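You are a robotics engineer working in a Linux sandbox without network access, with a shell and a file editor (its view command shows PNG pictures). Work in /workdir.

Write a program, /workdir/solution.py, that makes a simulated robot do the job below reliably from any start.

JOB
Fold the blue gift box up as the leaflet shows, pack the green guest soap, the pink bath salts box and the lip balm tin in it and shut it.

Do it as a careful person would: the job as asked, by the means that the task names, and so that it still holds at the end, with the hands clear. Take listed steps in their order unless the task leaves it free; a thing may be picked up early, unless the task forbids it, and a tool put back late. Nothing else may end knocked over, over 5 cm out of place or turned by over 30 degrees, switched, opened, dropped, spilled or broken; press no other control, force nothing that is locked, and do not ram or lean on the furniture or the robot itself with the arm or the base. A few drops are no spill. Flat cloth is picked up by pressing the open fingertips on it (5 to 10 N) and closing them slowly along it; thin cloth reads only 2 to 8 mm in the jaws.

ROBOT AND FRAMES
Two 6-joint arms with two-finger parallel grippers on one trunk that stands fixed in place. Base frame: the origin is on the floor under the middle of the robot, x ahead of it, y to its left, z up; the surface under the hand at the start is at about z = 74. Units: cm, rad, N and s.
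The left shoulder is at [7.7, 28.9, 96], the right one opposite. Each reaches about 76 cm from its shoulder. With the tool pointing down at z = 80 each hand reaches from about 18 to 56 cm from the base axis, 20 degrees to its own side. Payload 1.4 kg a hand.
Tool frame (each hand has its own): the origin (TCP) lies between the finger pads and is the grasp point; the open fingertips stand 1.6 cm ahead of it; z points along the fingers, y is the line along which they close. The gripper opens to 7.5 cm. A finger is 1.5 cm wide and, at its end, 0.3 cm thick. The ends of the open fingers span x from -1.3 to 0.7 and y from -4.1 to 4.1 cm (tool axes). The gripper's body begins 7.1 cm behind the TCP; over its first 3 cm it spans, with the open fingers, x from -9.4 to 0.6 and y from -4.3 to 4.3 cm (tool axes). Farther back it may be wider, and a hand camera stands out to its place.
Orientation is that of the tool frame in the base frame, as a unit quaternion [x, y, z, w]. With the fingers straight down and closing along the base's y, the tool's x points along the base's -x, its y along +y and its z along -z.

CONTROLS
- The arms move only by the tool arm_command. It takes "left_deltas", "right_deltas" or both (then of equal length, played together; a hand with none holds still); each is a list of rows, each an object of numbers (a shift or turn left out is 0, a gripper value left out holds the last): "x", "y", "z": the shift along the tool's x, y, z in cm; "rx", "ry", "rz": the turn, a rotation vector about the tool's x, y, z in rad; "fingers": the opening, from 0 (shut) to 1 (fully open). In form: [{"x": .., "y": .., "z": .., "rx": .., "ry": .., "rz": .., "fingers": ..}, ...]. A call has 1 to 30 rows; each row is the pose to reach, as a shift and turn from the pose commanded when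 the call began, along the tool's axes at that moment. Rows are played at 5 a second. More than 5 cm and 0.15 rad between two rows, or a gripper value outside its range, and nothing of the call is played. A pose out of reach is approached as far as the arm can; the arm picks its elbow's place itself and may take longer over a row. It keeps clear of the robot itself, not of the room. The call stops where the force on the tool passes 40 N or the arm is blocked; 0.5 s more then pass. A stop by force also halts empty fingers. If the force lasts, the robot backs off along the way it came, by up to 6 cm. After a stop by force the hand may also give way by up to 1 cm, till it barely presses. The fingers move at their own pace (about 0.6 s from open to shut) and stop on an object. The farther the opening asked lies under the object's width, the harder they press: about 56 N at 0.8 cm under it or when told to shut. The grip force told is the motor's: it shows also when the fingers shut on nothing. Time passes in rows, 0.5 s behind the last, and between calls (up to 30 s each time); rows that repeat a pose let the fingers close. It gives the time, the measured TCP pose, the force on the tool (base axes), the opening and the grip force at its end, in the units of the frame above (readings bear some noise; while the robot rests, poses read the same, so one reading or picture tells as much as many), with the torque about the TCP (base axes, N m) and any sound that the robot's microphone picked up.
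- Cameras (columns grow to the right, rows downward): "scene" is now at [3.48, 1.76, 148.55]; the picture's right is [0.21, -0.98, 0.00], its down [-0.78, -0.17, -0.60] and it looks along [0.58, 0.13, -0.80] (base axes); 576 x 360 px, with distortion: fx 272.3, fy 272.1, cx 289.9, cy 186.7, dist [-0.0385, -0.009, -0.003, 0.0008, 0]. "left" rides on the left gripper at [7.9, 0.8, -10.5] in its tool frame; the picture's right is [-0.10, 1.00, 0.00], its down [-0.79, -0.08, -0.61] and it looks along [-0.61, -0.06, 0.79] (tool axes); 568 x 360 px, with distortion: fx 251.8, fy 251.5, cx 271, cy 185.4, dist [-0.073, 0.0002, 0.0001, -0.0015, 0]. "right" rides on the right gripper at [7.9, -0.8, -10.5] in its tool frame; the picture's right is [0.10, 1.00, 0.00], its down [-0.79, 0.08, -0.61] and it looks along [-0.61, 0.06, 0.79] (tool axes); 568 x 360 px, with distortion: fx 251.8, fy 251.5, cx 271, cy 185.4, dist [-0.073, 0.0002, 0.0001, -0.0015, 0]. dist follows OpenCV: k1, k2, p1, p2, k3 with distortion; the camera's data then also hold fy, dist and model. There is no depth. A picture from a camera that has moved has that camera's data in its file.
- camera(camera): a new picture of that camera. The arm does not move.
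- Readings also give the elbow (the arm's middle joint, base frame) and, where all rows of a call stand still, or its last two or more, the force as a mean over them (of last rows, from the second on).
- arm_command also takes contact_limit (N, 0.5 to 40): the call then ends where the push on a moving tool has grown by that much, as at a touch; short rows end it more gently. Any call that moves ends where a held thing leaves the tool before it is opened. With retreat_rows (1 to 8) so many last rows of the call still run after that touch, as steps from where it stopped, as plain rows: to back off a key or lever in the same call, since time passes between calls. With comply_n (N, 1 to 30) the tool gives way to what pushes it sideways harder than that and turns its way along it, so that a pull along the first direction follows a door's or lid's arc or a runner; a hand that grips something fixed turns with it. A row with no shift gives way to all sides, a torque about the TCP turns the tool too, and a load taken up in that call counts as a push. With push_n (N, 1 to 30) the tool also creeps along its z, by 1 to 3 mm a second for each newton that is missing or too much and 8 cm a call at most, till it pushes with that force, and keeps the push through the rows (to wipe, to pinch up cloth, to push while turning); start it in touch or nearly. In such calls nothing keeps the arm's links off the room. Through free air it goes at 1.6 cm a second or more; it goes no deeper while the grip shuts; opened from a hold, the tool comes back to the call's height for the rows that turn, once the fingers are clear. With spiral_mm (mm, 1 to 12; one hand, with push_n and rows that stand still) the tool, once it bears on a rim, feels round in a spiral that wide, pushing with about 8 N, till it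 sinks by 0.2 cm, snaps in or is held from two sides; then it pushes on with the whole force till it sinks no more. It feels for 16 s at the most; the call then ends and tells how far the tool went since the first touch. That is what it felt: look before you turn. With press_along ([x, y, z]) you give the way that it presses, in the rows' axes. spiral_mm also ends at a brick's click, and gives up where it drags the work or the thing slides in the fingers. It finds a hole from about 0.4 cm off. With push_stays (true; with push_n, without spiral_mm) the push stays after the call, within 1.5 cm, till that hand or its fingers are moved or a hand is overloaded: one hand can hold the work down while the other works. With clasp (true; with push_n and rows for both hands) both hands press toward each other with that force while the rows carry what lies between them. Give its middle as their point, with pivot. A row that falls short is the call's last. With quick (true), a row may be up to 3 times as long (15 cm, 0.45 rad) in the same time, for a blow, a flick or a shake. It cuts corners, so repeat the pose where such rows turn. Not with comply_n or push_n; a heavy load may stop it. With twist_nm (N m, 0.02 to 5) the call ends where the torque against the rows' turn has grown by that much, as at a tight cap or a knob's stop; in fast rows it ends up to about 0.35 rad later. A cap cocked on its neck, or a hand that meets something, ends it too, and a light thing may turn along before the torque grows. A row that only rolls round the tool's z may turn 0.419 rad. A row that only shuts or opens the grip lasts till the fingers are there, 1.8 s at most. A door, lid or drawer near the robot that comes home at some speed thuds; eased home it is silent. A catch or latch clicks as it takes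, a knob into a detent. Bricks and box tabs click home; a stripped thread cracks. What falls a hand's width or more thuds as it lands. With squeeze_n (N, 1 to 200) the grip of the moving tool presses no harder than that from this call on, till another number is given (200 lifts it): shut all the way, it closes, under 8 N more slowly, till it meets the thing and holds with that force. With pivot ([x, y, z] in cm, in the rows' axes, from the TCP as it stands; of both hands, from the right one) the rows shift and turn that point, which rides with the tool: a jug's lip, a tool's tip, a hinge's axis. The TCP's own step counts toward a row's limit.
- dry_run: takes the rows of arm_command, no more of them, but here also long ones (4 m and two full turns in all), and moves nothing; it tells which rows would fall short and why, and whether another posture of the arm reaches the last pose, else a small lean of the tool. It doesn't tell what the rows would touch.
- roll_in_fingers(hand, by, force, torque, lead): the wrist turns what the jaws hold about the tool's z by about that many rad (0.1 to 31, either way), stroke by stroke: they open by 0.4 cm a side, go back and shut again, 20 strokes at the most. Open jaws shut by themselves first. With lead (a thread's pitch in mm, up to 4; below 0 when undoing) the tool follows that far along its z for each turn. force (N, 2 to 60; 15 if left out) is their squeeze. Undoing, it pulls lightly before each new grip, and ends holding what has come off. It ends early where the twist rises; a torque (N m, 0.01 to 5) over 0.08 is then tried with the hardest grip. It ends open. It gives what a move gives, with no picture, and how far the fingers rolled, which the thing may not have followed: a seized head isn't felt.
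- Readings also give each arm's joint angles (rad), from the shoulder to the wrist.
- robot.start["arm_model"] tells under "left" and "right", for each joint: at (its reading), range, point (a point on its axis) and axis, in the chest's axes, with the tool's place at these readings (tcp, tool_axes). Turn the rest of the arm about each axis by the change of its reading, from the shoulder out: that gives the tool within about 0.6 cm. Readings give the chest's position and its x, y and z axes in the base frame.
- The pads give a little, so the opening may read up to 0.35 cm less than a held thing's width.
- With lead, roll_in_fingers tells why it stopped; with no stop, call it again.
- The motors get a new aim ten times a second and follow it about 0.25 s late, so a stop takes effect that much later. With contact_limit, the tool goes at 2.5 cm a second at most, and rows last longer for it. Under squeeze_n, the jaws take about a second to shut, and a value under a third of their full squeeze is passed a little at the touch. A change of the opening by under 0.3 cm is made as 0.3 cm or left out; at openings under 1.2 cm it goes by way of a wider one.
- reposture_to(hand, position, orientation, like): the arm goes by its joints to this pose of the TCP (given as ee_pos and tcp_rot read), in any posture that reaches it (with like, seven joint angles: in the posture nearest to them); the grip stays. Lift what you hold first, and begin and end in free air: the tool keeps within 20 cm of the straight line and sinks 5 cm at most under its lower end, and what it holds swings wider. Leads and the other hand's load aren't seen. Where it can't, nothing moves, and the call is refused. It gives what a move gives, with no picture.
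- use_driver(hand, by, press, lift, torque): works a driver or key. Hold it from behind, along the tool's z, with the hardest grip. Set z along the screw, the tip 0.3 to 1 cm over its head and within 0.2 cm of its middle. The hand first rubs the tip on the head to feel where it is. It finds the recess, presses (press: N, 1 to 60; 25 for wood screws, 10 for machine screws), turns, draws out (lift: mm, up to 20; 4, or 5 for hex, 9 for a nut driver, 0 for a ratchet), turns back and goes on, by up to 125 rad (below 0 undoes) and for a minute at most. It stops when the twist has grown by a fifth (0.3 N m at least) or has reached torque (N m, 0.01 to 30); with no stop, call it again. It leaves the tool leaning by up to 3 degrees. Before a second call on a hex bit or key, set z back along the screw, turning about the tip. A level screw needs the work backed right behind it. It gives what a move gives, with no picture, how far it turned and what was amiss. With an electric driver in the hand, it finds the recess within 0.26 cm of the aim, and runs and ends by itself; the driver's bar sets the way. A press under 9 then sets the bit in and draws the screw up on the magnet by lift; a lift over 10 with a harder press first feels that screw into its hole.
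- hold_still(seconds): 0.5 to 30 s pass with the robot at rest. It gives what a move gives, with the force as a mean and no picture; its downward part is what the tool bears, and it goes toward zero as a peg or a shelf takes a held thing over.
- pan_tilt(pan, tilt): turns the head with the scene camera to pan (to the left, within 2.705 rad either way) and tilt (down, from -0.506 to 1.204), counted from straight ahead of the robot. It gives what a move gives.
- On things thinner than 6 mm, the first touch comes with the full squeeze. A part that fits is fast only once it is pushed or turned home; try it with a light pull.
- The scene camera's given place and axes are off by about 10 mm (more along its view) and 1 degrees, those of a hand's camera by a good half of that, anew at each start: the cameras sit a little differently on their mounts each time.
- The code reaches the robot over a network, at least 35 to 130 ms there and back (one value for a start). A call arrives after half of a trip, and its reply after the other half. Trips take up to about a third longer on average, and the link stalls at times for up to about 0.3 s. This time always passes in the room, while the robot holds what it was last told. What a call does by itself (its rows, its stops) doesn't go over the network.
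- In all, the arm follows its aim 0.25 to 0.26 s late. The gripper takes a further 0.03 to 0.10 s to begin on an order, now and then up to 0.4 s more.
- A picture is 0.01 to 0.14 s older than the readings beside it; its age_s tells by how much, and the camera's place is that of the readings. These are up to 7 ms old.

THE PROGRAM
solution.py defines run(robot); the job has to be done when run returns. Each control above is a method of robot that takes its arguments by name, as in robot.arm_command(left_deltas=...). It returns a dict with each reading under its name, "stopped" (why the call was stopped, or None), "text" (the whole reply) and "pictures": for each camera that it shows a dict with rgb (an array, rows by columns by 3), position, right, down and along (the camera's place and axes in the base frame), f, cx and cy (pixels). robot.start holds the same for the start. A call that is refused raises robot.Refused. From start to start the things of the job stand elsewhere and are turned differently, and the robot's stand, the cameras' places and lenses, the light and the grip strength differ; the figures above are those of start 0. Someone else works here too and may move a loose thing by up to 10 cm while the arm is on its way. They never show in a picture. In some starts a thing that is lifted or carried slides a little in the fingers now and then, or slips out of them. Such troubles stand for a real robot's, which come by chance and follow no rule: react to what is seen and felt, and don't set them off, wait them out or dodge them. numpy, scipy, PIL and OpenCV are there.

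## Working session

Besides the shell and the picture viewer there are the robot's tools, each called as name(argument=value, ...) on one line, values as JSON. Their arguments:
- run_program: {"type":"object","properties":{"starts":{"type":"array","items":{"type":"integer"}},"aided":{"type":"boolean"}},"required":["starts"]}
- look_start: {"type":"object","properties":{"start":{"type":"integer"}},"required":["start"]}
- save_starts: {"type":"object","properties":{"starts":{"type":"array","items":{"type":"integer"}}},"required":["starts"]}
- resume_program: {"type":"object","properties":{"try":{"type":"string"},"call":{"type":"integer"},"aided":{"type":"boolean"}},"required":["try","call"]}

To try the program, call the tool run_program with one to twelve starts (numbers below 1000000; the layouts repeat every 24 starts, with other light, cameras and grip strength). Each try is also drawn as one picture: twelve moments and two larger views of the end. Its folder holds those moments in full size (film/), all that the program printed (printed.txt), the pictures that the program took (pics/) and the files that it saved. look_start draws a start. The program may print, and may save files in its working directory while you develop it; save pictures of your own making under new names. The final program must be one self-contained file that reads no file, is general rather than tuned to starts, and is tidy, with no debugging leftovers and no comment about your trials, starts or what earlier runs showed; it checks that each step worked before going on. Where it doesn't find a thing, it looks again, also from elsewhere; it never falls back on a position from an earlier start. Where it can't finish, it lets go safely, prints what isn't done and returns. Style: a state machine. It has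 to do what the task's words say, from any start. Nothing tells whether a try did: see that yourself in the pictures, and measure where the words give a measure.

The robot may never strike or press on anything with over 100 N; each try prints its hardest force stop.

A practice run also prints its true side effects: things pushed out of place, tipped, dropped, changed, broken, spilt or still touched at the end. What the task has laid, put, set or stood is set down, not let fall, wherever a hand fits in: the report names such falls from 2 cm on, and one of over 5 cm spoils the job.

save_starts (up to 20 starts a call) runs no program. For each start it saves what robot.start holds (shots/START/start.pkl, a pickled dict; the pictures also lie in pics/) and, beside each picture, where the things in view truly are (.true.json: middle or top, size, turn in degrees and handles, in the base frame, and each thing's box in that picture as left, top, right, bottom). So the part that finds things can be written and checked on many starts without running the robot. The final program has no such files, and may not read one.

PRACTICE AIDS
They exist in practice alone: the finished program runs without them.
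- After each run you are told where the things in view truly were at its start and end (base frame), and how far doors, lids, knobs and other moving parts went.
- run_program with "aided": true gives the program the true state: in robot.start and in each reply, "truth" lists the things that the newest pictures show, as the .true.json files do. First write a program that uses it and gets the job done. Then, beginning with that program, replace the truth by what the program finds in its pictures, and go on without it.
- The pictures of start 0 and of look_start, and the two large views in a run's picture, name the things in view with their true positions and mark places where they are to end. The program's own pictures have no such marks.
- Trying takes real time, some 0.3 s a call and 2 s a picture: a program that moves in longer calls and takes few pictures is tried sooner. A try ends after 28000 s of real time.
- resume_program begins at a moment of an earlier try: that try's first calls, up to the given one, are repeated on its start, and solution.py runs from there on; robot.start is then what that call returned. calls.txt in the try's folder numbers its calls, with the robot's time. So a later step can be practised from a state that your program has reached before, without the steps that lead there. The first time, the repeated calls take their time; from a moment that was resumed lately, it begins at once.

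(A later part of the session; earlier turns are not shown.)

```bash
cd /workdir && ls && wc -l src/* dev/*.py && cat src/a_head.py src/b_arm.py
```

```text
b.py
chk.sh
dev
e.sh
m.py
mont.py
old
p.sh
pics
runs
shots
solution.py
src
start0
tab.py
   60 src/a_head.py
  151 src/b_arm.py
   91 src/c_card.py
  213 src/d_sight.py
   60 src/e_route.py
  133 src/f_fold.py
  331 src/g_job.py
   20 dev/L.py
   13 dev/cam.py
   22 dev/exp_cal.py
   29 dev/exp_drag.py
   40 dev/fake.py
   12 dev/ff.py
   25 dev/fitk.py
   75 dev/geo.py
   26 dev/kin.py
   31 dev/lib0.py
  113 dev/lib1.py
   19 dev/near.py
   31 dev/reach.py
   21 dev/runner.py
   39 dev/shim.py
   28 dev/tr.py
 1583 total
"""Fold the blue gift box, pack the three gifts in it and shut it.

Box frame: X to the right, Y toward the lid, z up from the table, origin in the middle of the box's floor.
Work on a side is written for the right side and mirrored for the left one (side = RIGHT or LEFT).
"""
import re
from collections import namedtuple

import cv2
import numpy as np
from scipy.optimize import least_squares
from scipy.spatial.transform import Rotation

TABLE = 74.0
RIGHT, LEFT = 1, -1
HAND = {RIGHT: 'right', LEFT: 'left'}
FULL_GAP = 7.5
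EX, EY, EZ = np.eye(3)
TCP = np.zeros(3)


class Failed(Exception):
    """A step did not work."""


def check(good, trouble):
    if not good:
        raise Failed(trouble)


def vec(*parts):
    return np.array(parts, float)


def unit(degrees):
    return vec(np.cos(np.radians(degrees)), np.sin(np.radians(degrees)))


def bearing(way):
    return np.degrees(np.arctan2(way[1], way[0]))


def turn(axis, degrees):
    return cv2.Rodrigues(np.radians(degrees) * np.asarray(axis, float))[0]


def spin_between(first, second):
    """The rotation vector from one set of axes to another, in the first one's axes."""
    return Rotation.from_matrix(first.T @ second).as_rotvec()


def nudged(place, axes, change):
    """A pose shifted (cm) and turned (degrees) along its own axes."""
    return place + axes @ change[:3], axes @ turn(change[3:], 1)


def wrap(degrees):
    return (degrees + 180) % 360 - 180


# ---------------------------------------------------------------- arms

JOINT_LOW = vec(-2.583, -1.536, 0.45, -1.536, 0.035, -2.059)
JOINT_HIGH = vec(3.019, 2.059, 3.054, 1.536, 3.107, 2.059)
JOINT_STIFFNESS = vec(80, 80, 80, 10, 10, 10)
JOINT_DRAG = vec(3, 7, 5, 4, 4, 4) / 1000  # rad that friction keeps a joint behind its command
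UPPER_ARM, FOREARM, FOREARM_RISE, WRIST, HAND_LENGTH, HAND_OFFSET = 26.4, 24.5, 6.0, 7.4, 16.63, 4.4
LONGEST_SPAN = 51.25
SHOULDER = {'left': vec(6, 30, 96), 'right': vec(6, -30, 96)}
Aim = namedtuple('Aim', 'place axes gap')


def solve_arm(hand, place, axes):
    """The joint angles that come nearest to this pose of the TCP, and by how much the arm is too short for it."""
    s = 1 if hand == 'left' else -1
    wrist = place - HAND_LENGTH * axes[:, 2] - HAND_OFFSET * axes[:, 0] - SHOULDER[hand]
    swing = np.arctan2(wrist[1], wrist[0])
    local = turn(EZ, -np.degrees(swing)) @ axes
    yaw, pitch = np.arcsin(np.clip(local[1, 2], -1, 1)), np.arctan2(-local[2, 2], local[0, 2])
    out, up = np.hypot(*wrist[:2]) - 2 - WRIST * np.cos(pitch), wrist[2] + WRIST * np.sin(pitch)
    lower, slope, lack = np.hypot(FOREARM, FOREARM_RISE), np.arctan2(up, out), np.hypot(out, up) - LONGEST_SPAN
    span = LONGEST_SPAN + min(lack, 0)
    first = slope + np.arccos((UPPER_ARM ** 2 + span ** 2 - lower ** 2) / (2 * UPPER_ARM * span))
    second = np.arctan2(span * np.sin(slope) - UPPER_ARM * np.sin(first), span * np.cos(slope) - UPPER_ARM * np.cos(first))
    second -= np.arctan2(FOREARM_RISE, FOREARM)
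    rest = (turn(EY, np.degrees(pitch)) @ turn(EZ, np.degrees(yaw))).T @ local
    roll = np.arctan2(rest[2, 1], rest[1, 1])
    return vec(-s * swing, np.pi / 2 - first, first - second, pitch + second, np.pi / 2 + s * yaw, -s * roll), lack


def joints_for(hand, place, axes):
    return solve_arm(hand, place, axes)[0]


def arm_shape(hand, q):
    """The TCP's place and axes at these joint angles, and each joint's place and axis."""
    s = 1 if hand == 'left' else -1
    plane, root = turn(EZ, np.degrees(-s * q[0])), SHOULDER[hand]
    first, second = np.pi / 2 - q[1], np.pi / 2 - q[1] - q[2]
    pitch = q[3] - second

    def along(slope):
        return plane @ vec(np.cos(slope), 0, np.sin(slope))

    shoulder = root + 2 * along(0)
    elbow = shoulder + UPPER_ARM * along(first)
    knuckle = elbow + FOREARM * along(second) + FOREARM_RISE * along(second + np.pi / 2)
    wrist = knuckle + WRIST * along(-pitch)
    pitched = plane @ turn(EY, np.degrees(pitch))
    yawed = pitched @ turn(EZ, np.degrees(s * (q[4] - np.pi / 2)))
    axes = yawed @ turn(EX, np.degrees(-s * q[5])) @ turn(EY, 90)
    place = wrist + HAND_LENGTH * axes[:, 2] + HAND_OFFSET * axes[:, 0]
    spins = [-s * EZ, plane[:, 1], plane[:, 1], plane[:, 1], s * pitched[:, 2], -s * yawed[:, 0]]
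    return place, axes, np.array([root, shoulder, elbow, knuckle, wrist, wrist]), np.array(spins)


def within_reach(hand, place, axes, spare=1.0):
    """Whether the arm gets to this pose with `spare` cm to go and no joint at its end."""
    q, lack = solve_arm(hand, place, axes)
    return lack < -spare and min((q - JOINT_LOW).min(), (JOINT_HIGH - q).min()) > .06


def under_load(hand, place, axes, force, at):
    """The pose to command so that the soft arm rests at this pose while its point `at` pushes with `force`."""
    if not np.any(force):
        return place, axes
    q = joints_for(hand, place, axes)
    _, _, points, spins = arm_shape(hand, q)
    torque = np.cross(spins, (at - points) / 100) @ force
    return arm_shape(hand, q + torque / JOINT_STIFFNESS)[:2]


def attitude(camera, nod=0.0, tilt=0.0):
    """Tool axes with the fingers down and the camera toward this heading; nod swings the fingertips away from the
    camera's side, tilt swings them to the left of that heading."""
    return turn(EZ, camera) @ turn(EX, tilt) @ turn(EY, nod) @ np.diag([1.0, -1, -1])


class Arms:
    """Moves both arms by true poses in the base frame and keeps track of what was last commanded."""

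    def __init__(self, robot):
        self.robot, self.last = robot, robot.start
        self.zero = {hand: np.zeros(6) for hand in HAND.values()}  # true joint angles less their readings
        self.aim, self.sent, self.lead = {}, {}, {}
        for hand in HAND.values():
            self.start_anew(hand, self.gap(hand))

    def start_anew(self, hand, gap):
        """Takes the measured pose as the commanded one."""
        self.aim[hand], self.sent[hand], self.lead[hand] = Aim(*self.pose(hand), gap), self.reading(hand), np.zeros(6)

    def reading(self, hand):
        return np.array(self.last[hand + '_ee_pos'], float), Rotation.from_quat(self.last[hand + '_tcp_rot']).as_matrix()

    def pose(self, hand):
        return arm_shape(hand, joints_for(hand, *self.reading(hand)) + self.zero[hand])[:2]

    def gap(self, hand):
        return float(self.last[hand + '_finger_gap'])

    def wait(self, seconds):
        self.last = self.robot.hold_still(seconds=seconds)

    def steps(self, hand, aims, step):
        """The aims with so many poses between them that no row is longer than step."""
        rows, before = [], self.aim[hand]
        for aim in aims:
            spin = spin_between(before.axes, aim.axes)
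            count = 1 + int(max(np.linalg.norm(aim.place - before.place) / min(3.3, step),
                                np.linalg.norm(spin) / min(.09, step / 12)))
            for part in np.arange(1, count + 1) / count:
                rows.append(Aim(before.place + part * (aim.place - before.place), before.axes @ turn(spin, np.degrees(part)),
                                before.gap + part * (aim.gap - before.gap)))
            before = aim
        return rows

    def move(self, paths, step=4.0, **options):
        """Plays {hand: [aims]} and raises Failed where the arms are stopped."""
        rows = {hand: self.steps(hand, aims, step) for hand, aims in paths.items()}
        count = max(map(len, rows.values()))
        for first in range(0, count, 30):
            deltas = {}
            for hand, aims in rows.items():
                part = [aims[min(i, len(aims) - 1)] for i in range(first, min(count, first + 30))]
                start = self.sent[hand]
                deltas[hand + '_deltas'] = [self.row(start, self.send(hand, aim), aim.gap) for aim in part]
            self.last = self.robot.arm_command(**deltas, **options)
            stop = self.last['stopped']
            for hand in HAND.values():
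                if stop or any(key.startswith(hand + ' hand out of reach') for key in self.last):
                    self.start_anew(hand, self.aim[hand].gap)
            if stop:
                check('left the tool' in stop, stop)
                done = first + int(re.search(r'\d+', stop).group())
                return self.move({hand: aims[done:] or aims[-1:] for hand, aims in rows.items()}, step, **options)

    def send(self, hand, aim):
        """Takes the aim as the next one and gives the pose to command: each joint a little ahead, against its friction."""
        before, q = joints_for(hand, *self.aim[hand][:2]), joints_for(hand, *aim[:2])
        self.lead[hand] = np.clip(self.lead[hand] + 1.5 * (q - before), -JOINT_DRAG, JOINT_DRAG)
        q = np.clip(q + self.lead[hand] - self.zero[hand], JOINT_LOW + .02, JOINT_HIGH - .02)
        self.aim[hand], self.sent[hand] = aim, arm_shape(hand, q)[:2]
        return self.sent[hand]

    @staticmethod
    def row(start, pose, gap):
        values = (*start[1].T @ (pose[0] - start[0]), *spin_between(start[1], pose[1]), np.clip(gap / FULL_GAP, 0, 1))
        return dict(zip(('x', 'y', 'z', 'rx', 'ry', 'rz', 'fingers'), map(float, values)))
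```

```bash
cd /workdir && cat src/c_card.py src/d_sight.py
```

```text
# ---------------------------------------------------------------- the card

CARD = 0.3
Panel = namedtuple('Panel', 'parent hinge axis outline')


def oblong(left, right, front, back):
    return [(left, front), (right, front), (right, back), (left, back)]


def whole(half):
    """The outline whose right half is given."""
    return half + [(-x, y) for x, y in half[::-1]]


def cut_blank():
    ear = [(9.5, 6.2), (14.6, 6.2), (15.0, 6.6), (15.0, 10.35), (12.6, 11.72), (9.5, 11.9)]
    wing = [(8.68, 12.45), (9.6, 12.6), (11.15, 13.5), (12.7, 15.2), (14.13, 17.3), (14.13, 21.1), (8.68, 23.0)]
    panels = {'floor': Panel(None, None, None, oblong(-9.83, 9.83, -5.9, 5.9)),
              'front': Panel('floor', (0, -5.9), -EX, oblong(-9.5, 9.5, -12.17, -5.9)),
              'back': Panel('floor', (0, 5.9), EX, oblong(-9.5, 9.5, 5.9, 12.19)),
              'lid': Panel('back', (0, 12.19), EX, oblong(-8.68, 8.68, 12.19, 23.68)),
              'tuck': Panel('lid', (0, 23.68), EX, whole([(8.3, 23.68), (8.25, 27.3), (7.9, 28.4), (7.1, 29.15), (6.1, 29.42)]))}
    for side, name in HAND.items():
        for part, parent, hinge, outline in (
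                ('front ear', 'front', 9.5, [(x, -y) for x, y in ear]),
                ('back ear', 'back', 9.5, ear),
                ('outer wall', 'floor', 9.83, oblong(9.83, 16.13, -6, 6)),
                ('wall top', name + ' outer wall', 16.13, oblong(16.13, 16.79, -5.6, 5.6)),
                ('inner wall', name + ' wall top', 16.79, [(16.79, -5.6), (22.9, -5.3), (22.9, 5.3), (16.79, 5.6)]),
                ('wing', 'lid', 8.68, wing)):
            panels[f'{name} {part}'] = Panel(parent, (side * hinge, 0), -side * EY, [(side * x, y) for x, y in outline])
    return panels


PANELS = cut_blank()


def rim(outline, spacing=.5):
    """Points round a panel's upper and lower edge, and the edge's direction at each."""
    points, ways = [], []
    for a, b in zip(np.array(outline), np.roll(outline, -1, 0)):
        count = int(np.linalg.norm(b - a) / spacing) + 1
        for part in (np.arange(count) + .5) / count:
            points += [(*(a + part * (b - a)), z) for z in (0, CARD)]
            ways += 2 * [(*(b - a) / np.linalg.norm(b - a), 0)]
    return np.array(points), np.array(ways)


RIMS = {name: rim(panel.outline) for name, panel in PANELS.items()}


class Box:
    """Where the card lies and how far (degrees) its creases are folded."""

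    def __init__(self, x, y, yaw, folds=()):
        self.x, self.y, self.yaw, self.folds = x, y, yaw, dict(folds)

    @property
    def origin(self):
        return vec(self.x, self.y, TABLE)

    @property
    def axes(self):
        return turn(EZ, self.yaw)

    def point(self, x, y, z=0.0):
        return self.origin + self.axes @ vec(x, y, z)

    def folded(self, folds):
        return Box(self.x, self.y, self.yaw, {**self.folds, **folds})

    def panels(self):
        """Each panel's rotation and shift from the flat blank's own frame into the base frame."""
        placed = {None: (self.axes, self.origin)}
        for name, panel in PANELS.items():
            spin, shift = placed[panel.parent]
            if self.folds.get(name):
                fold, hinge = turn(panel.axis, self.folds[name]), vec(*panel.hinge, CARD / 2)
                spin, shift = spin @ fold, shift + spin @ (hinge - fold @ hinge)
            placed[name] = spin, shift
        return {name: placed[name] for name in PANELS}

    def rims(self, ahead=0.0):
        """Each panel's rim points in the base frame, moved along their edge by `ahead`."""
        return [(RIMS[name][0] + ahead * RIMS[name][1]) @ spin.T + shift for name, (spin, shift) in self.panels().items()]

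    def rim(self, ahead=0.0):
        return np.concatenate(self.rims(ahead))


# ---------------------------------------------------------------- sight

# Colours as log(green / red) and log(blue / green), less those of the lit table.
TONES = {'wood': (0, 0), 'shade': (-.11, -.08), 'grey': (.12, .2), 'card': (.35, .47),
         'soap': (.25, -.1), 'salts': (-.2, .25), 'tin': (.03, -.45)}
GIFT_SIZE = {'tin': (3.4, 3.4), 'soap': (7.2, 5.0), 'salts': (8.2, 5.0)}  # of the coloured patch seen from above
GRID_STEP, GRID_CORNER = .2, vec(14, -54)
GRID = np.stack(np.meshgrid(np.arange(GRID_CORNER[0], 80, GRID_STEP), np.arange(GRID_CORNER[1], 48, GRID_STEP)), -1)
Gift = namedtuple('Gift', 'place heading')


class View:
    """A picture, its camera and its colours."""

    def __init__(self, picture, correction=np.zeros(6)):
        self.given = np.array(picture['position'], float), np.array([picture[k] for k in ('right', 'down', 'along')], float).T
        self.pose = nudged(*self.given, correction)
        self.focal, self.centre = vec(picture['f'], picture['fy']), vec(picture['cx'], picture['cy'])
        self.dist = np.array(picture['dist'], float)
        rgb = cv2.GaussianBlur(np.asarray(picture['rgb'], np.float32), (0, 0), .6) + 5
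        colour = np.dstack([np.diff(np.log(rgb)), rgb.sum(2)])
        table = self.from_above(colour, 0)[::5, 100::5].reshape(-1, 3)
        table = table[(table[:, 0] + table[:, 1] < -.22) & (table[:, 2] > 350)]
        wood = np.median(table, 0) if len(table) > 50 else np.float32([-.15, -.25, 480])
        self.tone, self.light = colour[..., :2] - wood[:2], colour[..., 2] / wood[2]
        self.blue = self.tone.sum(2) / sum(TONES['card'])  # 0 on lit wood, 1 on lit card
        self.bare = self.blue - .2 * self.light + .03  # below 0 on wood, lit or in shade

    def pixels(self, points, pose=None):
        place, axes = pose or self.pose
        local = (points - place) @ axes
        x, y = np.moveaxis(local[..., :2] / np.maximum(local[..., 2:], 1), -1, 0)
        k1, k2, p1, p2, k3 = self.dist
        r = np.minimum(x * x + y * y, 2.5)
        gain = 1 + r * (k1 + r * (k2 + r * k3))
        bent = x * gain + 2 * p1 * x * y + p2 * (r + 2 * x * x), y * gain + 2 * p2 * x * y + p1 * (r + 2 * y * y)
        return np.stack(bent, -1) * self.focal + self.centre

    @staticmethod
    def at(image, pixels):
        """The image's values at these pixels (rows by columns by 2); NaN outside the picture."""
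        return cv2.remap(image, pixels.astype(np.float32), None, cv2.INTER_LINEAR, borderValue=(np.nan,) * 3)

    def from_above(self, image, height):
        """The image laid on GRID at this height over the table."""
        return self.at(image, self.pixels(np.dstack([GRID, np.full(GRID.shape[:2], TABLE + height)])))

    def coloured(self, name, height):
        """The cells of GRID that show this colour."""
        apart = np.linalg.norm(self.from_above(self.tone, height)[:, :, None] - np.float32(list(TONES.values())), axis=3)
        return (apart.argmin(2) == list(TONES).index(name)) & np.isfinite(apart[..., 0])

    def paint(self, box, zoom=1):
        """The mask of the pixels that the card would cover."""
        mask = np.zeros(np.multiply(self.blue.shape, zoom), np.uint8)
        for name, (spin, shift) in box.panels().items():
            corners = np.array([(*corner, z) for corner in PANELS[name].outline for z in (0, CARD)])
            points = self.pixels(np.vstack([corners, RIMS[name][0]]) @ spin.T + shift)
            hull = cv2.convexHull(np.round(16 * np.clip((points + .5) * zoom - .5, -2e4, 2e4)).astype(np.int32))
            cv2.fillConvexPoly(mask, hull, 1, shift=4)
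        return mask

    def evidence(self):
        """1 where the picture shows card, -1 where it shows wood, else 0."""
        return (self.blue > .62).astype(np.float32) - (self.bare < 0)

    def edges(self, box, reach):
        """For rim points on the card's outline: their index, the nearest pixel within reach where card meets bare
        wood, and the outline's outward normal there."""
        points = self.pixels(box.rim())
        along = self.pixels(box.rim(.05)) - points
        normals = along[:, ::-1] * (1, -1) / (np.linalg.norm(along, axis=1, keepdims=True) + 1e-9)
        probes = points[:, None] + vec(-2, -.4, .4, 2)[:, None] * normals[:, None]
        free = self.at(self.paint(box, 4).astype(np.float32), (probes + .5) * 4 - .5) < .5
        behind, before = free[:, :2].all(1), free[:, 2:].all(1)
        normals *= np.where(before, 1, -1)[:, None]
        steps = np.arange(-reach - 3, reach + 3.6, .5)
        line = points[:, None] + steps[:, None] * normals[:, None]
        profile = self.at(self.blue, line)
        inner, outer = profile[:, :-13], profile[:, 12:-1]
        here, beyond = profile[:, 6:-7] - (inner + outer) / 2, profile[:, 7:-6] - (inner + outer) / 2
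        crossing = (here >= 0) & (beyond < 0) & (inner > .55) & (self.at(self.bare, line)[:, 12:-1] < 0)
        offset = np.where(crossing, steps[6:-7] + .5 * here / np.maximum(here - beyond, 1e-6), np.inf)
        offset = offset[np.arange(len(points)), np.abs(offset).argmin(1)]
        index = np.flatnonzero((behind != before) & np.isfinite(offset))
        return index, points[index] + offset[index, None] * normals[index], normals[index]

    def fit(self, scene, spread, reaches):
        """Finds the change, of about this spread, for which scene(change) gives the box and the camera's pose that
        suit the picture's edges best. Gives it with the number of edge points that then lie on the outline."""
        change, hits = np.zeros(len(spread)), 0
        for reach in reaches:
            box, self.pose = scene(change)
            index, found, normals = self.edges(box, reach)

            def misses(trial):
                moved, pose = scene(trial)
                apart = ((self.pixels(moved.rim()[index], pose) - found) * normals).sum(1)
                return np.r_[apart / max(.5, reach / 5), np.repeat(trial / spread / 3, 20)]

            result = least_squares(misses, change, loss='cauchy', x_scale=spread, ftol=1e-3, max_nfev=12)
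            change, hits = result.x, int((np.abs(result.fun[:len(index)]) < 2).sum())
        self.pose = scene(change)[1]
        return change, hits

    def fit_camera(self, box, reaches):
        """Puts the camera where it must have been to see the box so."""
        start = self.pose
        return self.fit(lambda change: (box, nudged(*start, change)), np.full(6, 3.0), reaches)[1]

    def fit_box(self, box, reaches=(6, 3, 2)):
        """The box nearby, with its creases about as given, that suits the picture."""
        names, pose = list(box.folds), self.pose

        def scene(change):
            return Box(*vec(box.x, box.y, box.yaw) + change[:3], zip(names, list(box.folds.values()) + change[3:])), pose

        change, hits = self.fit(scene, vec(3, 3, 8, *[4] * len(names)), reaches)
        return scene(change)[0], hits

    def clash(self, box):
        """The share of the pixels under the box that show bare wood."""
        return float((self.bare[self.paint(box) > 0] < 0).mean())

    def find_camera(self, box):
        """Puts a hand's camera where it must have been to see the box so; tells whether that is sure."""
        scores = cv2.matchTemplate(np.pad(self.evidence(), 60), self.paint(box).astype(np.float32), cv2.TM_CCORR)
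        across, down = np.degrees((vec(*cv2.minMaxLoc(scores)[3]) - 60) / self.focal)
        self.pose = nudged(*self.pose, vec(0, 0, 0, down, -across, 0))
        return self.fit_camera(box, (20, 10, 5, 2)) > 70 and self.clash(box) < .03

    def search_box(self, box, turns):
        """Tries the box all over the picture with these changes of its yaw and gives the best."""
        evidence, best = self.evidence(), (-np.inf, box)
        middle = self.pixels(box.origin)
        stretch = np.array([self.pixels(box.origin + way) - middle for way in (EX, EY)]).T
        for change in turns:
            mask = self.paint(Box(box.x, box.y, box.yaw + change, box.folds))
            left, top, width, height = cv2.boundingRect(mask)
            scores = cv2.matchTemplate(evidence, mask[top:top + height, left:left + width].astype(np.float32), cv2.TM_CCORR)
            _, score, _, corner = cv2.minMaxLoc(scores)
            if score > best[0]:
                shift = np.linalg.solve(stretch, vec(*corner) - (left, top))
                best = score, Box(box.x + shift[0], box.y + shift[1], wrap(box.yaw + change), box.folds)
        return best[1]

    def fold_of(self, box, name, angles):
        """Which of these angles of a crease suits the picture best; in doubt, the one nearest to the box's own."""
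        evidence = self.evidence()
        scores = [evidence[self.paint(box.folded({name: angle})) > 0].sum() - .25 * abs(angle - box.folds.get(name, 0))
                  for angle in angles]
        return angles[int(np.argmax(scores))]

    def gift(self, name):
        """Where this gift lies and the heading of its length, or None."""
        mask = self.coloured(name, 2.3 if name == 'tin' else 1.6).astype(np.uint8)
        mask = cv2.morphologyEx(cv2.morphologyEx(mask, cv2.MORPH_CLOSE, np.ones((5, 5))), cv2.MORPH_OPEN, np.ones((3, 3)))
        best = 3.0, None
        for contour in cv2.findContours(mask, cv2.RETR_EXTERNAL, cv2.CHAIN_APPROX_SIMPLE)[0]:
            middle, sides, heading = cv2.minAreaRect(contour)
            misfit = np.abs(GRID_STEP * np.sort(sides)[::-1] - GIFT_SIZE[name]).sum()
            if misfit < best[0]:
                best = misfit, Gift(GRID_CORNER + GRID_STEP * vec(*middle), heading + 90 * (sides[0] < sides[1]))
        return best[1]

    def table_edge(self):
        """The x of the table's front edge."""
        top = (np.abs(self.from_above(self.blue, 0)) < .16) & (self.from_above(self.light, 0) > .8)
        top |= self.from_above(self.blue, 0) > .62
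        share = top[(GRID[:, 0, 1] > -22) & (GRID[:, 0, 1] < 26)].mean(0)
        return GRID[0, np.argmax(np.convolve(share, np.ones(15) / 15, 'same') > .5), 0]

    def room(self, edge):
        """For each cell of GRID, how far it is from the tray with the gifts and from the things at the back."""
        light, blue = self.from_above(self.light, .8), self.from_above(self.blue, .8)
        gifts = np.any([self.coloured(name, .8) for name in GIFT_SIZE], axis=0)
        back = GRID[..., 0] > edge + 51
        mask = (((light < .8) & (blue < .15)) | gifts) & (GRID[..., 0] > edge + .5) & ~back
        mask = cv2.morphologyEx(mask.astype(np.uint8), cv2.MORPH_CLOSE, np.ones((5, 5)))
        taken = back.astype(np.uint8)
        for contour in cv2.findContours(cv2.morphologyEx(mask, cv2.MORPH_OPEN, np.ones((7, 7))), cv2.RETR_EXTERNAL,
                                        cv2.CHAIN_APPROX_SIMPLE)[0]:
            patch = cv2.drawContours(np.zeros_like(taken), [contour], 0, 1, cv2.FILLED)
            if gifts[patch > 0].sum() > 100:
                taken |= patch
        return GRID_STEP * (cv2.distanceTransform(1 - taken, cv2.DIST_L2, 5) - cv2.distanceTransform(taken, cv2.DIST_L2, 5))


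def calibrate(sightings):
    """Finds the joints' zero errors from where the hands' cameras truly were, as told by the flat blank.

    A sighting is (hand, joint readings, the camera's given pose in the tool frame, its pose in the box's frame).
    Gives each hand's zero errors and camera correction, and where the blank lies."""
    usual = vec(.8, .6, 1.2, 2.5, 1.5, 1.8, .35, .35, 1, .45, .25, .2)

    def unpack(values):
        return {'left': values[:12], 'right': values[12:24]}, Box(*values[24:])

    def misses(values):
        errors, box = unpack(values)
        rows = [own / usual for own in errors.values()]
        for hand, joints, mount, seen in sightings:
            place, axes = arm_shape(hand, joints + np.radians(errors[hand][:6]))[:2]
            place, axes = nudged(place + axes @ mount[0], axes @ mount[1], errors[hand][6:])
            rows += [(place - box.point(*seen[0])) / .12, np.degrees(spin_between(axes, box.axes @ seen[1])) / .24]
        return np.concatenate(rows)

    result = least_squares(misses, np.r_[np.zeros(24), 40, 12, -90], loss='soft_l1', f_scale=1.5, ftol=1e-5)
    note('calibration', np.abs(result.fun[24:]).reshape(-1, 6).max(1).round(1))
    errors, box = unpack(result.x)
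    return {hand: np.radians(own[:6]) for hand, own in errors.items()}, {hand: own[6:] for hand, own in errors.items()}, box
```

```bash
cd /workdir && cat src/e_route.py src/f_fold.py
```

```text
# ---------------------------------------------------------------- where to work

SQUARE = -90.0  # the yaw of a box whose front faces the robot
BLANK_MIDDLE = vec(0, 6, 0)
BLANK_RIM = Box(0, 0, 0).rim()[::4, :2]
FINGER_ROOM = vec((25, -1), (25, 1), (17, 7), (17, 10))


def room_at(room, box, points):
    """The least room at these points of the box's frame."""
    cells = (points @ box.axes[:2, :2].T + (box.x, box.y) - GRID_CORNER) / GRID_STEP
    columns, rows = np.clip(np.round(cells).astype(int), 0, np.array(room.shape[::-1]) - 1).T
    return room[rows, columns].min()


def best_station(room, footprint, nearest, wish):
    """The free place, no nearer than x = nearest, that is handiest for both arms."""
    places = [Box(x, y, SQUARE) for x in np.arange(nearest, nearest + 8) for y in np.arange(7, 26, .5)]
    return min(places, key=lambda box: np.hypot(box.x - wish[0], box.y - wish[1]) + 20 * max(0, 1.2 - room_at(room, box, footprint)))


def blank_at(middle, yaw):
    return Box(*(middle - (turn(EZ, yaw) @ BLANK_MIDDLE)[:2]), yaw)


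def next_stroke(room, edge, box, station):
    """The shift of the blank's middle and its turn that come next on a free way to the station, or None if it is there."""
    here, there = box.point(*BLANK_MIDDLE)[:2], station.point(*BLANK_MIDDLE)[:2]
    spin = wrap(station.yaw - box.yaw)
    if np.hypot(box.x - station.x, box.y - station.y) < 1.1 and abs(spin) < 2.5:
        return None

    def squeeze(start, end, yaw, by):
        count = int(max(np.linalg.norm(end - start), abs(by) / 3)) + 1
        return sum(max(0, min(1.5, spare) - room_at(room, blank_at(start + part * (end - start), yaw + part * by), BLANK_RIM))
                   for part in np.arange(1, count + 1) / count)

    def cost(spot):
        length = np.linalg.norm(spot - here) + np.linalg.norm(there - spot) + .1 * np.linalg.norm(there - spot)
        return length + 5 * (squeeze(here, spot, box.yaw, 0) + squeeze(spot, spot, box.yaw, spin) + squeeze(spot, there, station.yaw, 0))

    spare = room_at(room, station, BLANK_RIM) - .5
    shift = there - here
    if squeeze(here, there, box.yaw, spin) > 1 and abs(spin) > 6:
        shift = min([here] + [vec(x, y) for x in np.arange(edge + 14, 52, 2.5) for y in np.arange(8, 32, 2)], key=cost) - here
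        spin *= np.linalg.norm(shift) < 2.5
    part = min(1, 10 / (np.linalg.norm(shift) + 1e-6), 36 / (abs(spin) + 1e-6))
    return part * shift, part * spin


def press_spot(poses, side, edge):
    """The point of the blank, well inside its rim and over the table in all these poses, for this side's hand."""
    spots = np.concatenate([np.stack(np.meshgrid(np.arange(-x, x + .1), np.arange(near, far + .1)), -1).reshape(-1, 2)
                            for x, near, far in ((20, -3, 3), (12, -9, 9), (6, 9, 26), (11, 17, 20))])
    tracks = np.array([spots @ pose.axes[:2, :2].T + (pose.x, pose.y) for pose in poses])
    middle = poses[len(poses) // 2].point(*BLANK_MIDDLE)[:2]
    apart = np.linalg.norm(tracks[len(poses) // 2] - middle - (-1, -15 * side), axis=1)
    return spots[np.argmin(apart + 100 * (tracks[..., 0].min(0) < edge + 3.5))]


# ---------------------------------------------------------------- a hand at work


def fingertip(axes, gap, finger):
    """Tool coordinates of the end of a finger's pad; of a nodding hand, its lower corner."""
    return vec(np.clip(-4 * axes[2, 0], -.5, .5), finger * gap / 2, 1.6)


class Worker:
    """One hand at work in the box's frame, mirrored for the left side."""

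    def __init__(self, arms, box, hand, side):
        self.arms, self.box, self.hand = arms, box, hand
        self.mirror = np.diag([side, 1.0, 1.0])
        self.flip = np.diag([1.0, side, 1.0])

    @property
    def gap(self):
        return self.arms.gap(self.hand)

    def aim(self, point, axes, gap=0.0, finger=0, force=(0, 0, 0), tip=None, at=None):
        """The aim that puts a fingertip (finger -1, 1, or 0 for the middle) or the tool's point `tip` on the point,
        pushing with the force there or at `at`."""
        frame, origin = self.box.axes @ self.mirror, self.box.origin
        place = origin + frame @ (vec(*point) - axes @ (fingertip(axes, gap, finger) if tip is None else tip))
        loaded = origin + frame @ vec(*(point if at is None else at))
        return Aim(*under_load(self.hand, place, frame @ axes @ self.flip, frame @ vec(*force), loaded), gap)

    def reaching(self, axes, *points, tip=None, most=22):
        """These axes, nodded so much more that the arm gets to all the points."""
        for extra in range(most + 1):
            nodded = axes @ turn(EY, -extra)
            if all(within_reach(self.hand, *self.aim(point, nodded, tip=tip)[:2]) for point in points):
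                break
        if extra: note('  extra nod', self.hand, extra)
        return nodded

    def go(self, *aims, step=4.0, **options):
        self.arms.move({self.hand: list(aims)}, step, **options)

    def where(self, gap=0.0, finger=0, tip=None):
        """Where that fingertip or point of the tool is now."""
        frame = self.box.axes @ self.mirror
        place, tool = self.arms.pose(self.hand)
        axes = frame.T @ tool @ self.flip
        return frame.T @ (place - self.box.origin) + axes @ (fingertip(axes, gap, finger) if tip is None else tip)

    def rise(self, height):
        """Straight up till the TCP is that far over the table."""
        gap = self.arms.aim[self.hand].gap
        place, axes = self.arms.pose(self.hand)
        self.go(Aim(place + .5 * EZ, axes, gap), Aim(vec(*place[:2], max(place[2] + .5, TABLE + height)), axes, gap))

    def let_go(self, height):
        """Eases off, opens the fingers and rises."""
        place, axes = self.arms.pose(self.hand)
        self.go(Aim(place, axes, self.arms.aim[self.hand].gap))
        self.go(Aim(place, axes, min(FULL_GAP, self.gap + 3)))
        self.rise(height)

    def stand_by(self):
        """Up and out to the worker's side, where the hand hides nothing of the box."""
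        self.rise(12)
        self.go(self.aim((22, 1, 13), attitude(-90, 15, -15)))

    def check_pinch(self, what):
        check(.1 < self.gap < .55, f'the fingers do not hold the {what}')

    def hold_down(self, point, axes, force):
        x, y = point
        axes = self.reaching(axes, (x, y, .3), (x, y, 8))
        self.go(self.aim((x, y, 11), axes))
        self.go(self.aim((x, y, 1.5), axes), step=2.5)
        self.go(self.aim((x, y, .3), axes), self.aim((x, y, .3), axes, force=(0, 0, -force)), step=1.2)
        note('holding', self.hand, self.where())
        check(self.where()[2] < 1.2, 'something is under the hand that holds the card down')

    def lift_edge(self, hinge, length, axes, top, push=5.0):
        """Presses a finger pad against the outer edge of a flat side panel and carries the edge up on its arc."""
        axes = self.reaching(axes, (hinge[0] + length - 5, hinge[1], 4))
        finger = 1 if axes[0, 1] > 0 else -1

        def aim(place, force=(0, 0)):
            return self.aim((hinge[0] + place[0], hinge[1], place[1]), axes, FULL_GAP, finger, (force[0], 0, force[1]))

        def place():
            return self.where(FULL_GAP, finger)[::2] - (hinge[0], 0)

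        start = length + 1.4
        self.go(aim((start, 10)))
        self.go(aim((start, 1.4)), step=3)
        self.go(aim((start, .1), (0, -4)), step=.6)
        floor = place()[1]
        self.go(aim((start, floor), (0, -2)), aim((length, floor), (-push, -2)), step=.6)
        for _ in range(4):
            edge = vec(place()[0], floor)
            self.go(aim(edge, (-2, -5)), aim(edge, (-push, -3)), aim(edge, (-push, -1.5)), step=.6)
            if abs(place()[0] - edge[0]) < .15:
                break
        pivot = place() - (length, 0)
        note('edge', _, floor, pivot)
        check(abs(pivot[0]) < 1.3, "the finger missed the card's edge")
        angle = led = 0
        for _ in range(3):
            arc = np.arange(led, led + top - angle + 8, 3)
            self.go(*(aim(pivot + length * unit(a), -push * unit(.8 * a) + unit(a + 90)) for a in arc), step=.7)
            angle, led = bearing(place() - pivot), arc[-1]
            note('carried', np.linalg.norm(place() - pivot) - length, angle)
            if angle > top - 4:
                break
        self.go(aim(pivot + length * unit(angle)), *(aim(pivot + (length + 1.5) * unit(a)) for a in (angle, 30)), step=1.5)

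    def fold_over(self, hinge, outward, length, axes, top, push, radius, back, dwell, last=None):
        """Slides the shut fingers under a raised edge, pushes the panel round its hinge to `top` and holds it there."""
        out, centre = vec(*outward, 0), vec(*hinge, CARD / 2)

        def aim(angle, loaded):
            c, s = unit(angle)
            along, across = c * out + s * EZ, c * EZ - s * out
            force = np.interp(angle, (0, 30, 125, 160), (0, .7 * push, push, last or push)) * loaded
            return self.aim(centre + np.interp(angle, (8, 50), (length - 1, radius)) * along - .3 * across, axes, force=force * across)

        axes = self.reaching(axes, centre + radius * (unit(top)[0] * out + unit(top)[1] * EZ))
        self.go(self.aim(centre + (length + 1.5) * out + max(4, self.where()[2]) * EZ, axes))
        self.go(self.aim(centre + (length + 1.5) * out + 3 * EZ, axes))
        self.go(*(self.aim(centre + far * out + .3 * EZ, axes) for far in (length + 1.5, length - .8)), step=.8)
        self.go(*(aim(a, True) for a in np.linspace(8, top, (top - 8) // 8 + 1)), step=1)
        self.arms.wait(dwell)
        at = self.where() - centre
        note('swept', bearing((at @ out, at[2])) % 360, np.hypot(at @ out, at[2]))
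        self.go(*(aim(a, False) for a in np.linspace(top, back, 7)), step=1.5)
```

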